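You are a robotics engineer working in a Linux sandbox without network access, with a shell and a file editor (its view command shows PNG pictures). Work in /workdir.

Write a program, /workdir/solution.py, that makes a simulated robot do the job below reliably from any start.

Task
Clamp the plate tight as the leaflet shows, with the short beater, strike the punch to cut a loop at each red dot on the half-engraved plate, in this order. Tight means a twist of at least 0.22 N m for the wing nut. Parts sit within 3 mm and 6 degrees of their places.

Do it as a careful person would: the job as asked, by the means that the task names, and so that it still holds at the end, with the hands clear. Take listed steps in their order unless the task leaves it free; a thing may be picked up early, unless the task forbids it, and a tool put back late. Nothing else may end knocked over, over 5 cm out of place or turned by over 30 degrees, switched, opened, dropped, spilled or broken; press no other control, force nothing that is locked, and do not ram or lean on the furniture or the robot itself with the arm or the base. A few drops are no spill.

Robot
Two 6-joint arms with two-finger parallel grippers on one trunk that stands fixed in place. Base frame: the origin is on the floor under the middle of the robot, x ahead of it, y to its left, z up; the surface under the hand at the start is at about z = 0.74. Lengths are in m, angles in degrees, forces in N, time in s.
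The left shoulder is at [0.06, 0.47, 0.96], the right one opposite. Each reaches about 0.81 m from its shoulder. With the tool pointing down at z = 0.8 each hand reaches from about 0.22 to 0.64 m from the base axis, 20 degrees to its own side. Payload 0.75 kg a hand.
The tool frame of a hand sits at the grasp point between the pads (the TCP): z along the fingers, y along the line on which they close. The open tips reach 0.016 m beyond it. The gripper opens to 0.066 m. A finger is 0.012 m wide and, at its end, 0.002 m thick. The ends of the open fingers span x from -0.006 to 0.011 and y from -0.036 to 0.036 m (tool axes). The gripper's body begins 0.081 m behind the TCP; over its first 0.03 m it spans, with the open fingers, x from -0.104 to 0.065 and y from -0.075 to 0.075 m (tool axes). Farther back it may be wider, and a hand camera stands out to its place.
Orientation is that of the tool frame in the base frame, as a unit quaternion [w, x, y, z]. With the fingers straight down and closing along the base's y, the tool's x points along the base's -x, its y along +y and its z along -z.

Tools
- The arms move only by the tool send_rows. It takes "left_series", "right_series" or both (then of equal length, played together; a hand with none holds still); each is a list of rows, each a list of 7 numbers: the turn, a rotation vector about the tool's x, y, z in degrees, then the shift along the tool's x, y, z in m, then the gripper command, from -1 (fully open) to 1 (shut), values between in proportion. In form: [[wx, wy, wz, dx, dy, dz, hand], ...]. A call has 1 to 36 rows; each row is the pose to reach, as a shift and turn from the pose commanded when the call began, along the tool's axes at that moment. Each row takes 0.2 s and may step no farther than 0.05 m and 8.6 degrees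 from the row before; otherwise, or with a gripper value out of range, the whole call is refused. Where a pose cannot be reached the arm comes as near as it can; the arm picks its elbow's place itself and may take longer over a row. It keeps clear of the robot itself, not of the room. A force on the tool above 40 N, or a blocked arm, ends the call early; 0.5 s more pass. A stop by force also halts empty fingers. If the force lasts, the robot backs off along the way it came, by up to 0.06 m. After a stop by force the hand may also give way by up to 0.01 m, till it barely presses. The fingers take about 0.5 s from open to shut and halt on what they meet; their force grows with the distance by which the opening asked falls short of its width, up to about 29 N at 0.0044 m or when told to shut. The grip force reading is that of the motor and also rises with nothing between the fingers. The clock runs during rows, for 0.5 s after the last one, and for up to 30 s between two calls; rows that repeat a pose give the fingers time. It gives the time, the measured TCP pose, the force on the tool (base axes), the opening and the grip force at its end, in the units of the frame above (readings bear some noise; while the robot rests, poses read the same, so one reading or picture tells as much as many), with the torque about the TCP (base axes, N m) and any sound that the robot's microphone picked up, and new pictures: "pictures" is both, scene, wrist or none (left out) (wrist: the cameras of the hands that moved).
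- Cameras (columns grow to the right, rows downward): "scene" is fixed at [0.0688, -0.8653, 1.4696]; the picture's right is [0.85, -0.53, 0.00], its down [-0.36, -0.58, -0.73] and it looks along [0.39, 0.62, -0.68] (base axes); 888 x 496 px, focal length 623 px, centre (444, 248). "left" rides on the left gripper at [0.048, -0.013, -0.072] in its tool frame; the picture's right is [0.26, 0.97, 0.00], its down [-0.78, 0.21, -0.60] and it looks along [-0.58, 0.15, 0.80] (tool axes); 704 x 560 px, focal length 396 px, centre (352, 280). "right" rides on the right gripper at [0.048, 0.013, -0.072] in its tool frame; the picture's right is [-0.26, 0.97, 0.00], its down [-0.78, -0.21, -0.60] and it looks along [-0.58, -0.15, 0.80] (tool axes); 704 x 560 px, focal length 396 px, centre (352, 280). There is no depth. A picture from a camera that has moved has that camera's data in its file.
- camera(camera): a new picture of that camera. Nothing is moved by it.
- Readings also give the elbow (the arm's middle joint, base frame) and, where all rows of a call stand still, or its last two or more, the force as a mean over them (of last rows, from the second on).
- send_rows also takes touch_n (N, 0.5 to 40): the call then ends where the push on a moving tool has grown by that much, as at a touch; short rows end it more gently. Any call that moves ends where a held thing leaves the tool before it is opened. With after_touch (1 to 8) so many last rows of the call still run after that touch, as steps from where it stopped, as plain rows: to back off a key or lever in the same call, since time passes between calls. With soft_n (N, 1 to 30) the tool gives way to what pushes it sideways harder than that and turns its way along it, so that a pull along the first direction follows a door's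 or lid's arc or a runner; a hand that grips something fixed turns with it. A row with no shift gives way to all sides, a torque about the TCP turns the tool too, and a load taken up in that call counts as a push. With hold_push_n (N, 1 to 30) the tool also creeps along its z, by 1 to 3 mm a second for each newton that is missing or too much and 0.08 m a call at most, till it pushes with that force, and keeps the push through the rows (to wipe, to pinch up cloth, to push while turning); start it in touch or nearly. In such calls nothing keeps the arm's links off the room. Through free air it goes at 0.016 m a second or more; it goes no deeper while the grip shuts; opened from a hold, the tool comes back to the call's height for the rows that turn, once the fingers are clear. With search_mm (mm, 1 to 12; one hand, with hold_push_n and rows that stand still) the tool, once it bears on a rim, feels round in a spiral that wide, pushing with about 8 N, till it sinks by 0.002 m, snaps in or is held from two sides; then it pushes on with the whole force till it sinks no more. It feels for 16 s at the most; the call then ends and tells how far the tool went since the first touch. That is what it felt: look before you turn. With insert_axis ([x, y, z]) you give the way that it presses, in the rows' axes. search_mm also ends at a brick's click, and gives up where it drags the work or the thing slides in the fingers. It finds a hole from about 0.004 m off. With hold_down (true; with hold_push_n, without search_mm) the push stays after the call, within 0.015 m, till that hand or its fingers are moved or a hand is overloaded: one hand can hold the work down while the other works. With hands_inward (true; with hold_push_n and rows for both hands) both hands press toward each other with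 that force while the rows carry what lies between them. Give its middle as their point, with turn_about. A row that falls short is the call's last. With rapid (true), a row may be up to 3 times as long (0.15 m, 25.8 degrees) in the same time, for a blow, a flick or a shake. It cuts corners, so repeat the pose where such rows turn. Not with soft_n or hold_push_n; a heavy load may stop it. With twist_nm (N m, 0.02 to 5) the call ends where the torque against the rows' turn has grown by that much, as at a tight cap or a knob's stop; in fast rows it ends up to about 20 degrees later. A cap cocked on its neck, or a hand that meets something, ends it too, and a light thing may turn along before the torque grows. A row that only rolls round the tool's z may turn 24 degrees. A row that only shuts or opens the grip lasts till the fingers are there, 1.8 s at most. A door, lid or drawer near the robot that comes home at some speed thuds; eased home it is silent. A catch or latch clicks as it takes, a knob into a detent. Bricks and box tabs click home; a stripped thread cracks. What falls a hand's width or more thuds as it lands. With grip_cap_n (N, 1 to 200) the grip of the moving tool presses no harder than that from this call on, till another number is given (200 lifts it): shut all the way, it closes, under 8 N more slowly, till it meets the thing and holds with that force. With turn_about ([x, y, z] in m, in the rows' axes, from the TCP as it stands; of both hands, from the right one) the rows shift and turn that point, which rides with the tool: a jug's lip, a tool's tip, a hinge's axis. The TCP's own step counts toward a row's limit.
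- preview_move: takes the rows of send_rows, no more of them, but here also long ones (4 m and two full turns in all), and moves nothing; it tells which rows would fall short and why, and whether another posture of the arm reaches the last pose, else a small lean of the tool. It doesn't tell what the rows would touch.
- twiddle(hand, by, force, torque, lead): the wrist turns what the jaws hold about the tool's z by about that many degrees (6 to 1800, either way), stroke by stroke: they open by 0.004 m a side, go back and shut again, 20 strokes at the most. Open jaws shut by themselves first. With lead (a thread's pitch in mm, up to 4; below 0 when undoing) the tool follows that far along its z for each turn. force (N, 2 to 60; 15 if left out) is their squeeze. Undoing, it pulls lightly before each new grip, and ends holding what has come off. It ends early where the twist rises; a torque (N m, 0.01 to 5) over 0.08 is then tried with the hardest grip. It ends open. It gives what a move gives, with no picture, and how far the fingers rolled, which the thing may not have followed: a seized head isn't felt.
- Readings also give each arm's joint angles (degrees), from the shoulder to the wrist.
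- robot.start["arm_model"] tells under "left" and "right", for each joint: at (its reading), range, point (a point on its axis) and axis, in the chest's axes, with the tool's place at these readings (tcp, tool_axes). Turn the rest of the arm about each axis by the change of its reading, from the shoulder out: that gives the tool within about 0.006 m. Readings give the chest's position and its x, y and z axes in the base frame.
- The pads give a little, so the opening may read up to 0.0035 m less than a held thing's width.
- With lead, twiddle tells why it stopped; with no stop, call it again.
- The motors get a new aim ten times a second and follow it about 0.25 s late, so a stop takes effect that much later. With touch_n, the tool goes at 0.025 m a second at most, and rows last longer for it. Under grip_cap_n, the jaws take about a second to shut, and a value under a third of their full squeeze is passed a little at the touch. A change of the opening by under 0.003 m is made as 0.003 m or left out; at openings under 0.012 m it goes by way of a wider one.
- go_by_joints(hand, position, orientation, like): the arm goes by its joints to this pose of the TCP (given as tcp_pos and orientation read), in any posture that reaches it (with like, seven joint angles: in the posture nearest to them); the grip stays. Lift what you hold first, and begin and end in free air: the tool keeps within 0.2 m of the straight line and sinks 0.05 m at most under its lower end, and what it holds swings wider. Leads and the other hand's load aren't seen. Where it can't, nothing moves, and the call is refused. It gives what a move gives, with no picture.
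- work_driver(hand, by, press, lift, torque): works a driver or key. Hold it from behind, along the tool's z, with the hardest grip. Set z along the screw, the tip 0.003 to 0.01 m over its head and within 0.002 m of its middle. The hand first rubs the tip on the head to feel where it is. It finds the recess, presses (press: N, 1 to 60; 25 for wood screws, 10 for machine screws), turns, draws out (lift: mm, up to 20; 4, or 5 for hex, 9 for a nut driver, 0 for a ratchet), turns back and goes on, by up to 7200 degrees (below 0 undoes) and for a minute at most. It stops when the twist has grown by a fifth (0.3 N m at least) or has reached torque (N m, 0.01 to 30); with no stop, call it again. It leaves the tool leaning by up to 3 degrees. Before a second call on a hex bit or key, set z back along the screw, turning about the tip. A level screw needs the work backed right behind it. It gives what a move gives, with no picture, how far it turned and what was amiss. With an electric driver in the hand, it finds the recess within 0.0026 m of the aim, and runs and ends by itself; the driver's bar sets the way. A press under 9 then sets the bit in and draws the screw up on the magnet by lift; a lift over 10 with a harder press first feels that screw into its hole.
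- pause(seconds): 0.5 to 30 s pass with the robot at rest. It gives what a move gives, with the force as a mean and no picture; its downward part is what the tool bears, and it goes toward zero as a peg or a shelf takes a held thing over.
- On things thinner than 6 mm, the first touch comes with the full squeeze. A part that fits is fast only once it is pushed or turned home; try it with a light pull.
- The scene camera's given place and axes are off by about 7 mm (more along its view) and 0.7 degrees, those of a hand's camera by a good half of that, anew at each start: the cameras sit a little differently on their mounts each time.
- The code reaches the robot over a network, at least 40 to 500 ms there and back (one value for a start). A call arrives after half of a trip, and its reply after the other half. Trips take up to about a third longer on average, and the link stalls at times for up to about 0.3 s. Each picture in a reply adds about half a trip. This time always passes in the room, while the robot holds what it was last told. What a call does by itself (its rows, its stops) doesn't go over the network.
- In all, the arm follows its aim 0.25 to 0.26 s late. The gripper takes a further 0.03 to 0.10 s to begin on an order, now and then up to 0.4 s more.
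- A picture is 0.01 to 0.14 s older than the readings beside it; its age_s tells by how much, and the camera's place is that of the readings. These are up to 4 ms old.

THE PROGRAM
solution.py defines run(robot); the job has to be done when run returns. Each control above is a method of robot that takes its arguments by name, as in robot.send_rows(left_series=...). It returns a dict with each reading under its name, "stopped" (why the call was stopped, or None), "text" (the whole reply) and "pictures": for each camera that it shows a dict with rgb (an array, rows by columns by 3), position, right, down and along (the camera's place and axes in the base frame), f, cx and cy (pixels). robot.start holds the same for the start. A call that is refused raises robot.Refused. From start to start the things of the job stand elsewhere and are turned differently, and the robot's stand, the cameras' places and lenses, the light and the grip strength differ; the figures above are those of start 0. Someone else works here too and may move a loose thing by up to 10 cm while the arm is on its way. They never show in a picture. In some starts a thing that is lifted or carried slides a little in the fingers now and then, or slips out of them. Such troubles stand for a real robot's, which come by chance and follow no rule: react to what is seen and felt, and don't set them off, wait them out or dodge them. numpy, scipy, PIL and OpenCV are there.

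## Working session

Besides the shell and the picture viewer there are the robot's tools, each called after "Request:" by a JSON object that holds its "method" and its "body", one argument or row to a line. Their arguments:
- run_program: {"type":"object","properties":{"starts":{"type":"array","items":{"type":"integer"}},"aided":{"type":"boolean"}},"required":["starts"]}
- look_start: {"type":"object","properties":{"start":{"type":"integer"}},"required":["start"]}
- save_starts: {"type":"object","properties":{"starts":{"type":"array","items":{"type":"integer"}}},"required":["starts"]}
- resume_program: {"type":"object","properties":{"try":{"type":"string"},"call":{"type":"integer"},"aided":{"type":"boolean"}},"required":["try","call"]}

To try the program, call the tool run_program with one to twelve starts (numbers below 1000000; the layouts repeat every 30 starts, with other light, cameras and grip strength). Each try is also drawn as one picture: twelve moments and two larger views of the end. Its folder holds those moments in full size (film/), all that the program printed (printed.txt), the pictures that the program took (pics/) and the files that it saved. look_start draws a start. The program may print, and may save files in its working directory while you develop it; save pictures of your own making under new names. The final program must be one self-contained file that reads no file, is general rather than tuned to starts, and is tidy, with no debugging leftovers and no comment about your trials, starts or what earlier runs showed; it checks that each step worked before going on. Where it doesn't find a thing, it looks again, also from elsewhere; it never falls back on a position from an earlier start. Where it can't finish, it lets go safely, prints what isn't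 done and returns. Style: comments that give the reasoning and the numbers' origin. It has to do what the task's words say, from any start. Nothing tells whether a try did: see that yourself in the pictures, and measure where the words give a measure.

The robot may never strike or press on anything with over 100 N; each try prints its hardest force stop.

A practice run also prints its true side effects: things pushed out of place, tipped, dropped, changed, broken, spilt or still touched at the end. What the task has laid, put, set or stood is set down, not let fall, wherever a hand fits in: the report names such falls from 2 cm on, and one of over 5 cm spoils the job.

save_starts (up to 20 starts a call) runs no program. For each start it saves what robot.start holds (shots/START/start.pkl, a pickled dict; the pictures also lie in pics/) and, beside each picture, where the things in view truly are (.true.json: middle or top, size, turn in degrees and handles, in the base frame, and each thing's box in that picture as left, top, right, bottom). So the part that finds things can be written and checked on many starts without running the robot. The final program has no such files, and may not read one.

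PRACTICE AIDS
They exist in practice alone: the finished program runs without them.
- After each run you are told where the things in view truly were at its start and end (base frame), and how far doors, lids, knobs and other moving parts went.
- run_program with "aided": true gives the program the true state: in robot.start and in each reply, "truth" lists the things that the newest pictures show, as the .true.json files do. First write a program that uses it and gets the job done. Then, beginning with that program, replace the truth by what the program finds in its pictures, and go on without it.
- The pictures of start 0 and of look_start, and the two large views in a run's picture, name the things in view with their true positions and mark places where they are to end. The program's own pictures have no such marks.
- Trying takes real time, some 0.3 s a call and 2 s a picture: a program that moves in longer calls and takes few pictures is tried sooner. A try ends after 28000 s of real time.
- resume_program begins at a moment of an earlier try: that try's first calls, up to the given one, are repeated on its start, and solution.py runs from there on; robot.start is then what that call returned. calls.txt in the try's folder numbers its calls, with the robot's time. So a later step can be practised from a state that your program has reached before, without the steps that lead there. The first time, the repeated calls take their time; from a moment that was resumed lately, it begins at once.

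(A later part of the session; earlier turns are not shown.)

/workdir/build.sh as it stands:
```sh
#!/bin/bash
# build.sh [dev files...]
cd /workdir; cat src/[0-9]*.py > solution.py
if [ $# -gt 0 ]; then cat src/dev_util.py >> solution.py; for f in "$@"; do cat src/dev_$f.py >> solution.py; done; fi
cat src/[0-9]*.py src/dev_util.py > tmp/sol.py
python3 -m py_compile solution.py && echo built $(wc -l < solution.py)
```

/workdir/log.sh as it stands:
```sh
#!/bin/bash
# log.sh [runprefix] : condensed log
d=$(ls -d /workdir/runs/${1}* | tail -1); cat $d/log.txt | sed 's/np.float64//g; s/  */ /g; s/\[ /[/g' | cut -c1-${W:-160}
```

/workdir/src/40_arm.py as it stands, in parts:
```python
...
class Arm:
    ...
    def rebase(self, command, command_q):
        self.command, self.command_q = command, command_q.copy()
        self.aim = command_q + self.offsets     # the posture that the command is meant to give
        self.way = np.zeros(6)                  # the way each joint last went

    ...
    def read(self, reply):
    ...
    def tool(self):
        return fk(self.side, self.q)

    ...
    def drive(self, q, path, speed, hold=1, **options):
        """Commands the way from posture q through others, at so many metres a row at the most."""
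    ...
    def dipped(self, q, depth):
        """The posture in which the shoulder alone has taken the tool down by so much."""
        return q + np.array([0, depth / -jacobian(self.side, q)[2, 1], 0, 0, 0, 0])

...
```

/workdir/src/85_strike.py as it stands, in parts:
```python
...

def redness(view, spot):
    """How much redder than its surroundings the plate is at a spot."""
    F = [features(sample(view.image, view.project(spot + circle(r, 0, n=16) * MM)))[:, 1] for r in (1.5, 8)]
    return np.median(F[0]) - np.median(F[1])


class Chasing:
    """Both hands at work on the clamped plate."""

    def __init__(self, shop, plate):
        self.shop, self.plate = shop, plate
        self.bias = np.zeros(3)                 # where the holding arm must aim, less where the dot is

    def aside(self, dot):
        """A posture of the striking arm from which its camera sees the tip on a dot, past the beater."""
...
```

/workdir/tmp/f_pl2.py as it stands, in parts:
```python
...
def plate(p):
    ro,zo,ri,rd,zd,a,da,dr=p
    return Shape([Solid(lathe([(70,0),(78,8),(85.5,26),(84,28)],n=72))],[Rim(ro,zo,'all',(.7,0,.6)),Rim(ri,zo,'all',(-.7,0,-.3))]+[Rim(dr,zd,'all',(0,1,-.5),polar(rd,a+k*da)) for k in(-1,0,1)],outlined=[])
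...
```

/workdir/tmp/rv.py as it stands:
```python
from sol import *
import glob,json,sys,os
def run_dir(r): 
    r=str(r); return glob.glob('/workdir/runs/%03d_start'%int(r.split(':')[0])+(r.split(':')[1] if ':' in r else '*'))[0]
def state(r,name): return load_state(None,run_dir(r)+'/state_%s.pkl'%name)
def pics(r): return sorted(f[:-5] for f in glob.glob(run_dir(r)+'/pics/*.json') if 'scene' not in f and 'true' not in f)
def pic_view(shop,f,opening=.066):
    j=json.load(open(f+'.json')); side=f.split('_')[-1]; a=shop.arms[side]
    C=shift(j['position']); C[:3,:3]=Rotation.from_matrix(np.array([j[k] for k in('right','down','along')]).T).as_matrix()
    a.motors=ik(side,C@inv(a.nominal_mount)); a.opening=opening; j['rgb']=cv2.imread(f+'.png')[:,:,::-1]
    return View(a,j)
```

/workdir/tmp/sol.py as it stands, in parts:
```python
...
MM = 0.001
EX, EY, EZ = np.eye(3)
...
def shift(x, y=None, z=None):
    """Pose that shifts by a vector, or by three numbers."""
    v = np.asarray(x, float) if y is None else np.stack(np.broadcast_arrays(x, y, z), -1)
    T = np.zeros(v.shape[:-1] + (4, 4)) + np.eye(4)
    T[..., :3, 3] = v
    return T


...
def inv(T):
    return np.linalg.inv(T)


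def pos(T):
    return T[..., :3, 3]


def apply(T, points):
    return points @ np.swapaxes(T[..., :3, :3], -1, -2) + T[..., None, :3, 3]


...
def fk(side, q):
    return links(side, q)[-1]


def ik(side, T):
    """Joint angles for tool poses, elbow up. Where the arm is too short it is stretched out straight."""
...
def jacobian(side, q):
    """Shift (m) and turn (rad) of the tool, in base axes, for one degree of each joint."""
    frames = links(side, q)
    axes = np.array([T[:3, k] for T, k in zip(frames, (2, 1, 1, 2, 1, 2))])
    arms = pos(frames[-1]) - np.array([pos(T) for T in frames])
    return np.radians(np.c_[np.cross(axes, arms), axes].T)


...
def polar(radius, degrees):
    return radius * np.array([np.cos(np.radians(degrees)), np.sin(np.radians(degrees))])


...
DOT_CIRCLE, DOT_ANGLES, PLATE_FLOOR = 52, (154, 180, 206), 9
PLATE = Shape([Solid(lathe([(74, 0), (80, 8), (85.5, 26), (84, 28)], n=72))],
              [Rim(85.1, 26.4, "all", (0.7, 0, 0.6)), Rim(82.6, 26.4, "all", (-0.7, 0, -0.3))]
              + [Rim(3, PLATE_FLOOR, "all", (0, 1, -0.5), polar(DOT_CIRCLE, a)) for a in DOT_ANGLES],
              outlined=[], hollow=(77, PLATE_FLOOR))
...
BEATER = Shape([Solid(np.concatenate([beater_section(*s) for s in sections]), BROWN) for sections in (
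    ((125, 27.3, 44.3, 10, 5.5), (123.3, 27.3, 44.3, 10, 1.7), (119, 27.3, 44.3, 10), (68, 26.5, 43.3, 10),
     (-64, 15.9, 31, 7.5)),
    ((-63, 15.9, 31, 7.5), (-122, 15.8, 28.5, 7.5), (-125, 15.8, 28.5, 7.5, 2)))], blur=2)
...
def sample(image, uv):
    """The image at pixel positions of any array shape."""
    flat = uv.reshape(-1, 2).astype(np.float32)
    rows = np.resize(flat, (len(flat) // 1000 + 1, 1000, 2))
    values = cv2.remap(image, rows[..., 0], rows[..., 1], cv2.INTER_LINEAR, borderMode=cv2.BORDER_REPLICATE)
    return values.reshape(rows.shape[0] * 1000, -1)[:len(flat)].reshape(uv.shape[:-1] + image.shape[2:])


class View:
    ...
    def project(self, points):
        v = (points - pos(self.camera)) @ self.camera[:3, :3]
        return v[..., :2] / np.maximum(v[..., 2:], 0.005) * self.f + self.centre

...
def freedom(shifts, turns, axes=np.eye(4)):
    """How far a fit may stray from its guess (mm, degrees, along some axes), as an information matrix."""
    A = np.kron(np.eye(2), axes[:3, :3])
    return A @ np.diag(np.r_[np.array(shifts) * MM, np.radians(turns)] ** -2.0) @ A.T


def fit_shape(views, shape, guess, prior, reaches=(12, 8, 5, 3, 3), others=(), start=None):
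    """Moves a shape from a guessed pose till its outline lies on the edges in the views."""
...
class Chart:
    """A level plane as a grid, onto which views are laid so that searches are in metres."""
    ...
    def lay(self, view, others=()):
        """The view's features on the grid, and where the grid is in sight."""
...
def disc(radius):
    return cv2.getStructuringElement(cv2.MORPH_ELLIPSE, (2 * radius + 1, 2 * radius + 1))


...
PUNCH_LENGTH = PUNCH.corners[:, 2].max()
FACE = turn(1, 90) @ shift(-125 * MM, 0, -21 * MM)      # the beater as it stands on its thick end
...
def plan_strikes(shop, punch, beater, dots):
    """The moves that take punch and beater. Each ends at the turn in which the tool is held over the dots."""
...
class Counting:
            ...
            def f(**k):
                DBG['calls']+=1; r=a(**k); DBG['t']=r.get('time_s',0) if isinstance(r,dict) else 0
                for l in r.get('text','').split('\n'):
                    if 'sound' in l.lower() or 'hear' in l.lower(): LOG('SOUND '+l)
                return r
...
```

```bash
cd /workdir; W=200 ./log.sh 041 | tail -62; ls runs/041_start1/pics | tail -30; ls runs/041_start1
```

```text
[920 1853s] tip m0.63/43 [0.73 -1.73 0. ] 0.3339 [0.89 -1.41 0.08] [-2.4 4.3 6.7] [-0.12 -1.78 -1.28] [-49.3 19. 80.7] y-145.0 t1 #112
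[925 1861s] line_up 4 0.6338
[928 1866s] lower -0.03875 -0.02586
[929 1867s] watch m0.82/91 m0.65/82 [-0.04 -0.05 0.2 ] [-2.47 0.07 1.47 -0.53 1.05 0.84] #113
[929 1867s] tip m0.52/44 [0.24 1.5 0. ] 0.4152 [0.51 1.19 0.04] [-1.5 3.2 5.2] [0.04 -1.46 -1.19] [-50.3 21. 80.7] y-145.0 t1 #114
[933 1873s] line_up 2 0.7465
[936 1878s] lower -0.2549 -0.3452
[937 1879s] watch m0.83/90 m0.66/76 [-0.31 -0.06 0.28] [-2.52 0.07 1.46 -0.53 1.03 0.84] #115
[937 1879s] tip m0.52/44 [1.02 -0.91 0. ] 0.295 [1.03 -0.91 -0.3 ] [-2.4 6.2 6.8] [0.31 -1.78 -1.15] [-49.3 19. 80.7] y-145.0 t2 #116
[942 1890s] after #117
[942 1890s] blow 0 45 1 0.0475 0.0103 [1.98 -1.24 -0.04]
[942 1890s] time_s: 1888.7
[945 1897s] watch m0.81/90 m0.69/83 [-0.33 -0.41 0.35] [-3.51 0.13 2.11 -0.42 0.02 1.05] #118
[945 1897s] red [0.77, 0.91, 0.0] [53.2 -73.5 130.7] y-103.0 t51 [-49.3 18. 104.7] y-146.0 t3
[946 1898s] punch m0.94/120 [-1.1 0.88 1.03 0.99 0.8 -0.52] #119
[948 1901s] line_up 1 0.4622
[951 1906s] lower -0.3776 -0.3777
[952 1907s] watch m0.81/89 m0.71/72 [-0.3 -0.21 0.34] [-3.91 0.16 2.04 -0.31 -0.08 1.07] #120
[952 1907s] tip m0.56/48 [1.8 -1.11 -0. ] 0.1771 [0.91 0.51 -0.32] [-3.1 5.9 7.5] [0.32 -1.78 -1.45] [-49.3 20. 80.7] y-146.0 t2 #121
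[956 1913s] line_up 2 0.7791
[959 1917s] lower -0.1846 -0.05133
[960 1918s] watch m0.83/88 m0.68/79 [-0.16 -0.27 0.48] [-4.06 0.16 1.95 -0.26 -0.15 1.09] #122
[960 1918s] tip m0.57/47 [0.24 1.11 0. ] 0.1937 [0.65 0.8 -0.02] [-1.4 3.2 5.7] [-0.57 -0.16 -1.77] [-50.3 22. 80.7] y-146.0 t3 #123
[963 1926s] after #124
[963 1926s] blow 0 20 2 0.0475 0.0103 [0.52 0.85 -0.11]
[963 1926s] time_s: 1924.5
[966 1932s] watch m0.78/88 m0.72/85 [-0.62 -0.41 0.42] [-4.58 0.29 1.7 -0.24 -0.93 0.86] #125
[966 1932s] red [0.77, 0.63, 0.01] [54.2 -70.5 130.7] y-103.0 t50 [-51.3 21. 106.7] y-146.0 t3
[967 1934s] punch m0.95/119 [-1.04 0.82 1. 0.87 0.83 -0.49] #126
[970 1938s] line_up 2 0.6697
[974 1944s] lower -0.2669 -0.2582
[975 1945s] watch m0.80/88 m0.65/74 [-0.29 -0.03 0.3 ] [-5. 0.22 1.31 -0.13 -1.21 0.94] #127
[975 1945s] tip m0.55/49 [1.24 -1.68 -0. ] 0.3014 [0.79 -0.55 -0.23] [-2.8 6.8 7.2] [-0.15 -0.47 -1.79] [-50.3 20. 80.7] y-146.0 t3 #128
[979 1951s] line_up 2 0.2967
[982 1956s] lower -0.2373 -0.3113
[983 1957s] watch m0.81/88 m0.62/80 [-0.22 -0.33 0.27] [-5.47 0.15 0.99 -0.08 -1.47 0.99] #129
[983 1957s] tip m0.53/47 [0.12 0.16 0. ] 0.1249 [0.3 -0.43 -0.26] [-0.9 1.5 5.9] [-0.59 0.66 -2.02] [-51.3 22. 80.7] y-147.0 t3 #130
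[985 1964s] STOP stopped in row 7 (right hand): the force on the tool passed its limit at 40 N (the readings are from after the stop); the commanded pose is now the measured one
[987 1967s] after #131
[987 1967s] blow 0 55 1 0.0479 0.0103 [0.51 1.47 0.16]
[987 1967s] time_s: 1966.2 | stops so far: 1, the hardest at 40 N
[990 1975s] watch m0.80/86 m0.79/85 [-0.5 -0.19 0.37] [-7.21 0.17 1.1 -0.12 -1.6 1.07] #132
[990 1975s] red [0.68, 0.34, 0.0] [58.2 -71.5 134.7] y-103.0 t50 [-51.3 22. 119.7] y-147.0 t3
[991 1976s] punch m0.89/122 [-1.02 0.22 0.92 0.35 0.83 -0.07] #133
[994 1981s] line_up 2 0.6996
[1001 1991s] lower -0.1344 -0.1851
[1002 1993s] watch m0.79/85 m0.77/75 [-0.48 -0.01 0.19] [-7.76 0.04 0.67 -0.06 -1.92 1.16] #134
[1002 1993s] tip m0.47/49 [2.2 -2.11 -0. ] 0.3205 [1.7 -1.44 -0.12] [-1.1 1.9 6.1] [-0.41 0.07 -2.29] [-49.3 20. 80.7] y-147.0 t3 #135
[1008 2002s] line_up 4 0.4724
[1014 2010s] lower -0.03911 -0.1061
[1015 2012s] watch m0.78/83 m0.71/85 [-0.41 0.03 0.23] [-8.02 0.1 0.72 -0.05 -1.94 1.14] #136
[1015 2012s] tip m0.41/61 [1.56 -0.31 -0. ] 1.013 [1.28 0.2 0.02] [-2.1 4.4 7.9] [-0.91 0.75 -2.4 ] [-51.3 23. 80.7] y-148.0 t3 #137
[1019 2017s] line_up 2 0.6217
[1025 2026s] lower -0.1149 -0.09629
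[1026 2027s] watch m0.82/83 m0.71/87 [-0.24 -0.1 0.33] [-7.96 0.21 0.96 -0.02 -1.79 1.09] #138
[1026 2027s] tip m0.48/48 [0.9 0.17 0. ] 1.166 [0.68 0.08 0.03] [-1.3 3. 7. ] [-0.91 0.75 -2.4 ] [-52.3 23. 80.7] y-148.0 t3 #139
[1034 2043s] after #140
[1034 2043s] blow 0 45 1 0.0486 0.0103 [1.77 -0.2 -0.27]
[1034 2043s] time_s: 2042.0 | stops so far: 1, the hardest at 40 N
[1037 2050s] watch m0.78/79 m0.82/85 [-0.51 -0.13 0.38] [-9.29 0.33 0.78 -0.2 -3.23 0.94] #141
[1037 2050s] red [0.67, 0.55, 0.02] [58.2 -68.5 136.7] y-102.0 t48 [-51.3 20. 111.7] y-149.0 t3
[1037 2050s] STATE struck at call 1037
922_right.json
922_right.png
937_right.json
937_right.png
938_left.json
938_left.png
947_right.json
947_right.png
954_right.json
954_right.png
957_left.json
957_left.png
960_right.json
960_right.png
961_left.json
961_left.png
967_right.json
967_right.png
974_right.json
974_right.png
977_left.json
977_left.png
980_right.json
980_right.png
981_left.json
981_left.png
988_right.json
988_right.png
997_right.json
997_right.png
calls.txt
d086.jpg
d087.jpg
d088.jpg
d089.jpg
d090.jpg
d091.jpg
d092.jpg
d093.jpg
d094.jpg
d095.jpg
d096.jpg
d097.jpg
d098.jpg
d099.jpg
d100.jpg
d101.jpg
d102.jpg
d103.jpg
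d104.jpg
d105.jpg
d106.jpg
d107.jpg
d108.jpg
d109.jpg
d110.jpg
d111.jpg
d112.jpg
d113.jpg
d114.jpg
d115.jpg
d116.jpg
d117.jpg
d118.jpg
d119.jpg
d120.jpg
d121.jpg
d122.jpg
d123.jpg
d124.jpg
d125.jpg
d126.jpg
d127.jpg
d128.jpg
d129.jpg
d130.jpg
d131.jpg
d132.jpg
d133.jpg
d134.jpg
d135.jpg
d136.jpg
d137.jpg
d138.jpg
d139.jpg
d140.jpg
d141.jpg
film
film.png
log.txt
pics
printed.txt
solution.py
state_struck.pkl
state_tight.pkl
```

```bash
cd /workdir/tmp; cat > z9.py <<'E'
from rv import *
shop=state(41,'struck'); plate=[t for t in shop.things if t.name=='plate'][0]
fs=sorted([f for f in pics(41) if f.endswith('right')],key=lambda f:int(f.split('/')[-1].split('_')[0]))
print([f.split('/')[-1] for f in fs[-12:]])
ims=[]
for k in (-8,-5,-1):
    v=pic_view(shop,fs[k],.0475)
    fit=fit_shape([v],PLATE,plate.pose,freedom([2,2,1],[.4]*3),(10,7,5,3,3))
    g=np.mgrid[-90:90:.4,-90:90:.4]; P=np.stack([-g[0],-g[1],np.full(g[0].shape,9)],-1)*MM
    im=sample(v.image,v.project(apply(fit.pose,P.reshape(-1,3)))).reshape(450,450,3)
    ims.append(np.clip(im*1.2,0,255).astype(np.uint8)[:,:,::-1])
raw=[cv2.resize(cv2.imread(fs[k]+'.png'),(450,358)) for k in (-8,-5,-1)]
cv2.imwrite('a.png',np.vstack([np.hstack(ims),np.hstack(raw)]))
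E
python3 z9.py
```

```text
['1005_right', '1013_right', '1020_right', '1028_right', '1034_right', '1043_right', '1052_right', '1059_right', '1071_right', '1084_right', '1095_right', '1106_right']
```

View /workdir/tmp/a.png

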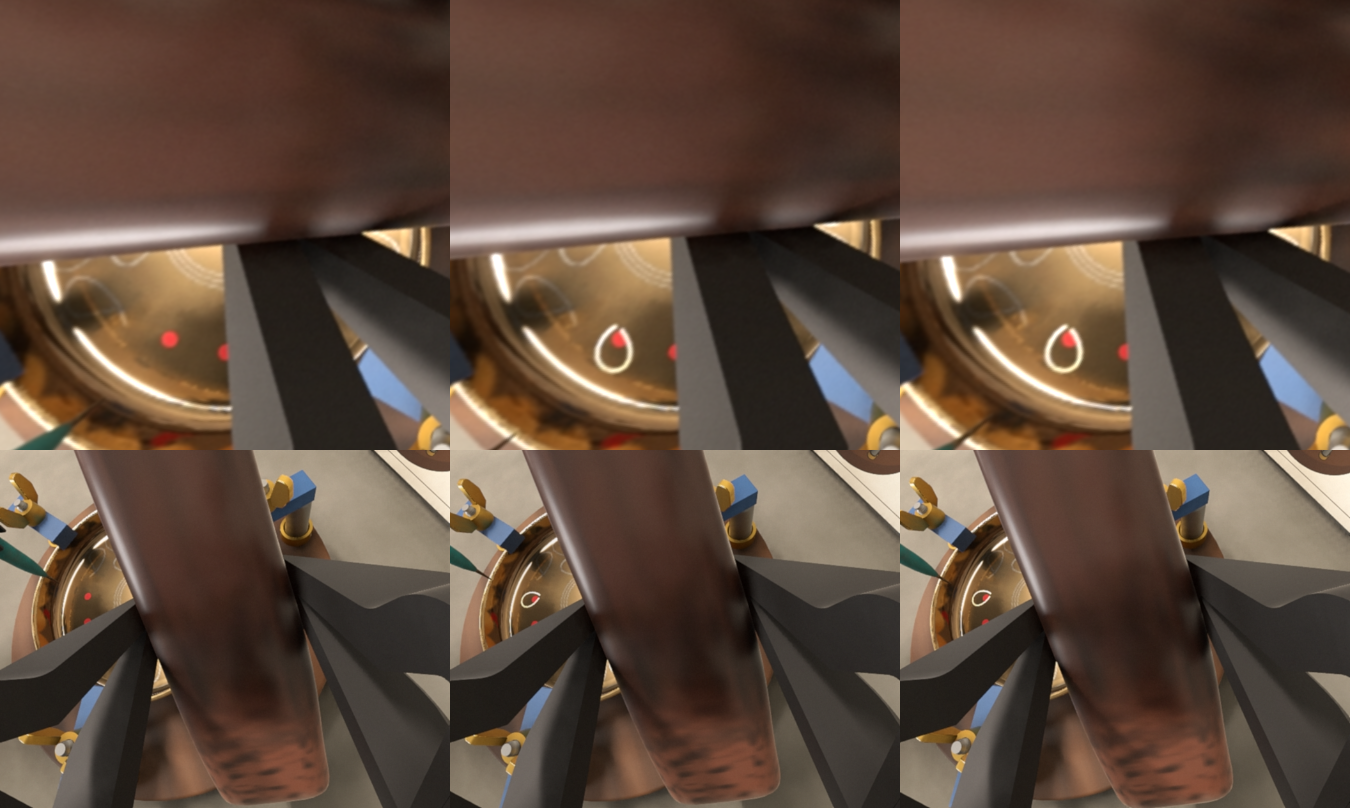

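```bash
cd /workdir/tmp; cat > z9.py <<'E'
from rv import *
shop=state(41,'struck'); plate=[t for t in shop.things if t.name=='plate'][0]
fs=sorted([f for f in pics(41) if f.endswith('left')],key=lambda f:int(f.split('/')[-1].split('_')[0]))
print([f.split('/')[-1] for f in fs])
ims=[]
def rect(v):
    fit=fit_shape([v],PLATE,plate.pose,freedom([2,2,1],[.4]*3),(10,7,5,3,3)); print(fit.match,fit.count)
    g=np.mgrid[-90:90:.3,-90:90:.3]; P=np.stack([-g[0],-g[1],np.full(g[0].shape,9)],-1)*MM
    im=sample(v.image,v.project(apply(fit.pose,P.reshape(-1,3)))).reshape(600,600,3)
    return fit,np.clip(im*1.2,0,255).astype(np.uint8)[:,:,::-1]
c=[rect(pic_view(shop,f,.066)) for f in fs[:12]]
c.sort(key=lambda x:-x[0].match*x[0].count)
cv2.imwrite('a.png',np.hstack([x[1] for x in c[:2]]))
E
python3 z9.py
```

```text
['871_left', '883_left', '906_left', '907_left', '909_left', '911_left', '938_left', '957_left', '961_left', '977_left', '981_left', '1010_left', '1014_left', '1031_left', '1035_left', '1056_left', '1060_left', '1103_left']
0.7541528239202658 301
0.7175324675324676 308
0.7834757834757835 351
0.7869318181818182 352
0.0 0
0.0 0
0.36774193548387096 155
0.296 250
0.375886524822695 141
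0.284 250
0.363013698630137 146
0.3 250
```

View /workdir/tmp/a.png

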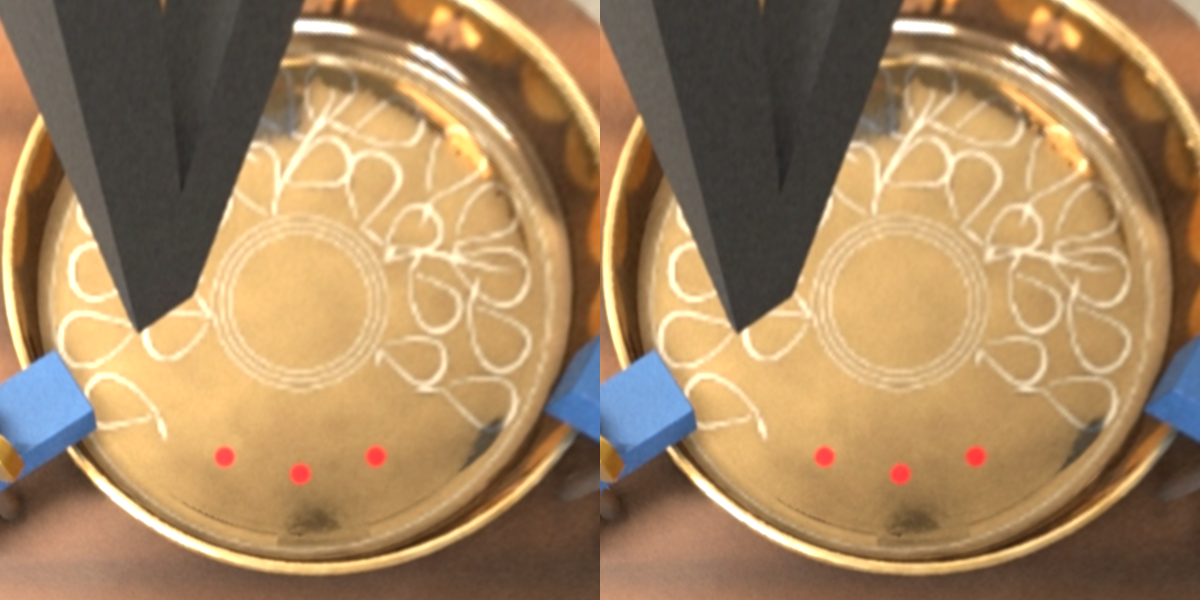

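```bash
cd /workdir; grep -n -E "^ *(98[3-7]|96[01]) " runs/041_start1/calls.txt | cut -c1-900; tail -3 runs/041_start1/calls.txt | cut -c1-300; cat runs/041_start1/printed.txt | tail; ls runs/041_start1/pics/*true* 2>/dev/null | tail -2
```

```text
960:960 1918.3 s send_rows
961:961 1922.5 s send_rows
983:983 1957.0 s send_rows
984:984 1961.6 s send_rows
985:985 1964.0 s send_rows
986:986 1966.2 s send_rows
987:987 1967.2 s send_rows
1035 2044.8 s send_rows
1036 2049.5 s send_rows
1037 2050.5 s send_rows
```

```bash
cd /workdir/tmp; cat > z10.py <<'E'
from rv import *
shop=state(41,'struck'); R=shop.arms['right']; L=shop.arms['left']
print(R.hold.grip.round(3), R.q, L.q)
class Rb:
    def send_rows(s,**k):
        for r in k['right_series']: print(np.round(r,3))
        raise SystemExit
R.robot=Rb(); R.load=.3
g=lambda n:[t for t in shop.things if t.name==n][0]
dots=apply(g('plate').pose,np.array([[*polar(52,a),9] for a in DOT_ANGLES])*MM)
st=state(41,'tight'); gg=lambda n:[t for t in st.things if t.name==n][0]
a,b=plan_strikes(st,gg('punch'),gg('beater'),dots)
touch=ik('right',shift(dots[0]+PUNCH_LENGTH*EZ)@b.end@FACE@R.hold.grip); print(touch, pos(fk('right',touch)), jacobian('right',touch)[:3,1]*57.3)
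top=R.dipped(touch,-.2); print(top,pos(fk('right',top)))
R.rebase(fk('right',top-R.offsets),top-R.offsets)
R.drive(top,[R.dipped(touch,.055),top],.15,rapid=True)
E
python3 z10.py
```

```text
[[-1.    0.02 -0.06  0.03]
 [ 0.02  1.    0.   -0.  ]
 [ 0.06  0.   -1.    0.02]
 [ 0.    0.    0.    1.  ]] [27.96 35.09 89.39 74.73 38.13 76.96] [ -68.34   38.68  100.41  111.28   55.64 -141.96]
[ 39.44  33.17  94.07 119.25  61.75  45.03] [0.41 0.02 1.01] [ 0.04  0.03 -0.58]
[ 39.44  13.42  94.07 119.25  61.75  45.03] [ 0.37 -0.01  1.2 ]
[-0.53 -7.79 10.03 -0.13 -0.01 -0.01  1.  ]
[ -1.05 -15.48  19.92  -0.25  -0.03  -0.04   1.  ]
[ -0.73 -10.78  13.87  -0.17  -0.01  -0.02   1.  ]
[-0.41 -6.07  7.82 -0.1  -0.   -0.01  1.  ]
[ 0.1   1.49 -1.92  0.02 -0.    0.    1.  ]
[ 0.1   1.49 -1.92  0.02 -0.    0.    1.  ]
```

```bash
cd /workdir; ./build.sh; cd tmp; (python3 p4.py $(seq 0 14) > p4a.txt 2>&1 &); python3 p4.py $(seq 15 29) > p4b.txt 2>&1; sleep 15; cat p4a.txt p4b.txt | sed 's/  */ /g'
```

```text
built 2235
0 2.2s l c1.2 t74 y-22 z64 [ -71 48 85 108 49 -133] [ -23 51 90 123 47 -147] | c0.0 t90 y-75 [ 28 29 95 97 78 -125] f23
1 2.1s l c1.1 t74 y-14 z64 [ -69 44 93 105 54 -137] [ -23 50 91 111 54 -143] | c0.1 t89 y-90 [ 36 27 98 114 61 46] f25
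2 2.2s l c1.2 t74 y-22 z64 [ -69 48 84 108 48 -133] [ -24 50 93 117 52 -146] | c0.0 t89 y-90 [ 30 23 106 110 66 45] f23
3 2.2s l c1.6 t74 y-30 z64 [ -65 56 67 110 36 -125] [ 0 47 99 -98 65 146] | c0.0 t89 y-97 [ 23 23 107 111 67 45] f24
4 2.4s l c1.4 t74 y-22 z64 [ -72 55 70 100 48 -123] [ 3 48 97 -101 62 145] | c0.0 t90 y-82 [ 23 23 106 100 77 -130] f21
5 2.4s l c1.5 t74 y-22 z64 [ -71 55 69 100 47 -123] [ -30 51 90 125 46 -148] | c0.0 t89 y-90 [ 25 20 111 107 71 44] f21
6 2.8s l c1.2 t74 y-30 z64 [ -62 48 83 123 38 -139] [ 5 48 97 -111 57 147] | c0.1 t90 y-90 [ 27 28 96 106 67 -128] f25
7 2.2s l c1.1 t74 y-14 z64 [ -70 44 93 105 55 -137] [ 8 49 95 -116 53 147] | c0.1 t90 y-82 [ 35 30 93 106 67 -126] f25
8 2.6s l c1.3 t74 y-7 z64 [ -64 43 94 104 56 -138] [ -13 57 76 133 35 -147] | c0.1 t90 y-90 [ 38 37 79 109 56 -123] f26
9 2.5s l c1.1 t74 y-14 z64 [ -70 44 94 105 55 -137] [ -33 48 97 88 71 -144] | c0.1 t89 y-90 [ 37 26 100 115 61 45] f24
10 2.7s l c1.1 t74 y-14 z64 [ -70 44 92 105 54 -137] [ 12 48 98 -103 62 145] | c0.0 t90 y-82 [ 34 30 92 105 67 -126] f25
11 2.5s l c1.2 t74 y-22 z64 [ -66 51 78 109 44 -130] [ 2 48 97 -111 57 147] | c0.0 t89 y-97 [ 29 24 104 115 62 44] f24
12 3.4s l c1.5 t74 y-22 z64 [ -72 55 68 98 48 -121] [ -1 49 94 -114 54 146] | c0.1 t90 y-82 [ 23 22 107 100 77 -130] f21
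13 3.1s l c1.1 t74 y0 z64 [ -70 43 94 93 65 -136] [ 23 48 97 -86 72 144] | c0.5 t70 y-82 [41 31 76 78 52 81] f24
14 2.5s l c1.2 t74 y-22 z64 [ -62 44 92 119 45 -142] [ -17 54 83 130 40 -147] | c0.0 t89 y-97 [ 35 30 94 117 56 46] f27
15 2.1s l c1.1 t74 y-7 z64 [ -63 44 93 104 55 -137] [ -10 52 88 128 44 -148] | c0.1 t89 y-90 [ 37 38 79 109 57 56] f26
16 2.0s l c1.2 t74 y-22 z64 [ -65 51 78 109 44 -131] [ -29 49 95 107 58 -144] | c0.0 t89 y-97 [ 29 25 102 115 61 44] f25
17 2.3s l c1.6 t68 y-30 z64 [ -70 50 73 99 37 -119] [ -13 52 81 -121 33 138] | c0.5 t90 y-82 [ 23 21 108 100 77 -131] f21
18 2.2s l c1.2 t74 y-14 z64 [ -70 43 94 105 55 -138] [ -25 51 89 132 43 -151] | c0.1 t89 y-90 [ 37 27 99 114 60 46] f25
19 2.8s l c1.3 t74 y-22 z64 [ -65 51 77 109 43 -130] [ -31 48 97 105 60 -146] | c0.1 t89 y-97 [ 29 26 101 114 62 45] f25
20 2.7s l c1.5 t68 y-30 z64 [ -69 50 74 100 36 -119] [ -11 47 92 -123 39 145] | c0.5 t89 y-90 [ 24 20 112 107 71 44] f21
21 2.4s l c1.2 t74 y-22 z64 [ -65 50 79 110 44 -131] [ -27 48 96 110 57 -146] | c0.0 t89 y-97 [ 29 25 102 115 61 44] f25
22 2.5s l c1.1 t74 y-7 z64 [ -70 41 99 101 60 -140] [ 17 49 95 -99 63 143] | c0.1 t90 y-90 [ 41 30 92 116 55 -131] f24
23 2.6s l c1.1 t74 y-7 z64 [ -64 43 95 104 56 -138] [ -28 48 98 80 76 -145] | c0.3 t99 y-90 [ 38 41 80 121 64 -132] f26
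24 2.6s l c1.1 t74 y-7 z64 [ -64 44 93 104 55 -137] [ -24 47 99 91 69 -145] | c0.0 t90 y-90 [ 37 37 79 109 57 -122] f26
25 3.0s l c1.1 t74 y-14 z64 [ -70 44 92 105 54 -137] [ -26 48 97 100 63 -145] | c0.0 t89 y-90 [ 36 27 99 114 61 46] f25
26 2.7s l c1.1 t74 y-7 z64 [ -63 43 94 105 55 -138] [ 6 52 87 -120 47 144] | c0.1 t80 y-90 [38 36 76 95 50 69] f26
27 2.7s l c1.1 t74 y-7 z64 [ -70 41 99 101 60 -140] [ 17 47 98 -100 64 145] | c0.1 t89 y-90 [ 41 31 91 116 56 48] f24
28 2.6s l c1.2 t74 y-14 z64 [ -70 44 92 105 54 -137] [ -7 52 87 -125 45 147] | c0.0 t90 y-82 [ 34 30 93 106 67 -126] f25
29 2.6s l c1.4 t74 y-22 z64 [ -65 50 79 110 44 -131] [ -24 57 76 134 35 -147] | c0.4 t109 y-90 [ 29 37 96 124 84 -140] f25
```

```bash
cd /workdir; python3 - <<'E'
s=open('src/85_strike.py').read()
a=s.index('def redness'); b=s.index('class Chasing')
s=s[:a]+'''def pale_lines(view, dot, others):
    """Square millimetres of thin pale lines within 16 mm of a dot. Fresh cuts are bluer than brass."""
    chart = Chart(dot[:2] - 0.02, dot[:2] + 0.02, dot[2], MM / 3)
    F, seen = chart.lay(view, others)
    blue = np.where(seen, F @ np.array([1, -1 / 3, -2 / 3]), 9).astype(np.float32)
    lines = (cv2.morphologyEx(blue, cv2.MORPH_TOPHAT, disc(5)) > 0.3) & seen
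    return (lines & (np.linalg.norm(chart.points - dot, axis=-1) < 16 * MM)).sum() / 9


'''+s[b:]
open('src/85_strike.py','w').write(s)
E
./build.sh; cd tmp; cat > z9.py <<'E'
from rv import *
shop=state(41,'struck'); g=lambda n:[t for t in shop.things if t.name==n][0]; plate=g('plate')
fs=sorted([f for f in pics(41) if f.endswith('right')],key=lambda f:int(f.split('/')[-1].split('_')[0]))
R=shop.arms['right']
local=np.array([[*polar(DOT_CIRCLE,a),PLATE_FLOOR] for a in DOT_ANGLES])*MM
for k in range(-16,0):
    v=pic_view(shop,fs[k],.0475)
    o=[(s,v.tool@inv(R.hold.grip)) for s in BEATER.solids]
    fit=fit_shape([v],PLATE,plate.pose,freedom([2,2,1],[.4]*3),(10,7,5,3,3),o)
    print(k,fs[k][-12:],round(fit.match,2),[round(pale_lines(v,d,o),1) for d in apply(fit.pose,local)])
fs=sorted([f for f in pics(41) if f.endswith('left')],key=lambda f:int(f.split('/')[-1].split('_')[0]))
for f in fs[:4]:
    v=pic_view(shop,f); fit=fit_shape([v],PLATE,plate.pose,freedom([2,2,1],[.4]*3),(10,7,5,3,3))
    print([round(pale_lines(v,d,[]),1) for d in apply(fit.pose,np.r_[local,[[0,-.055,.009]]])])
E
python3 z9.py
```

```text
built 2238
-16 cs/974_right 0.6 [np.float64(2.3), np.float64(0.7), np.float64(0.0)]
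-15 cs/980_right 0.65 [np.float64(0.0), np.float64(0.0), np.float64(0.0)]
-14 cs/988_right 0.58 [np.float64(3.2), np.float64(0.3), np.float64(0.0)]
-13 cs/997_right 0.56 [np.float64(0.0), np.float64(0.0), np.float64(0.0)]
-12 s/1005_right 0.57 [np.float64(4.4), np.float64(4.9), np.float64(0.0)]
-11 s/1013_right 0.59 [np.float64(0.0), np.float64(0.0), np.float64(0.0)]
-10 s/1020_right 0.61 [np.float64(0.0), np.float64(0.0), np.float64(0.0)]
-9 s/1028_right 0.59 [np.float64(2.2), np.float64(0.0), np.float64(0.0)]
-8 s/1034_right 0.63 [np.float64(0.0), np.float64(0.0), np.float64(0.0)]
-7 s/1043_right 0.56 [np.float64(0.0), np.float64(0.6), np.float64(0.0)]
-6 s/1052_right 0.57 [np.float64(0.1), np.float64(0.0), np.float64(0.0)]
-5 s/1059_right 0.66 [np.float64(121.9), np.float64(0.0), np.float64(0.0)]
-4 s/1071_right 0.64 [np.float64(117.6), np.float64(0.9), np.float64(0.0)]
-3 s/1084_right 0.62 [np.float64(118.8), np.float64(0.0), np.float64(0.0)]
-2 s/1095_right 0.6 [np.float64(116.9), np.float64(0.0), np.float64(0.0)]
-1 s/1106_right 0.7 [np.float64(120.9), np.float64(0.0), np.float64(0.0)]
[np.float64(0.0), np.float64(0.0), np.float64(0.0), np.float64(36.1)]
[np.float64(0.0), np.float64(0.0), np.float64(0.0), np.float64(33.2)]
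[np.float64(0.0), np.float64(0.0), np.float64(0.0), np.float64(56.8)]
[np.float64(0.0), np.float64(0.0), np.float64(0.0), np.float64(55.3)]
```

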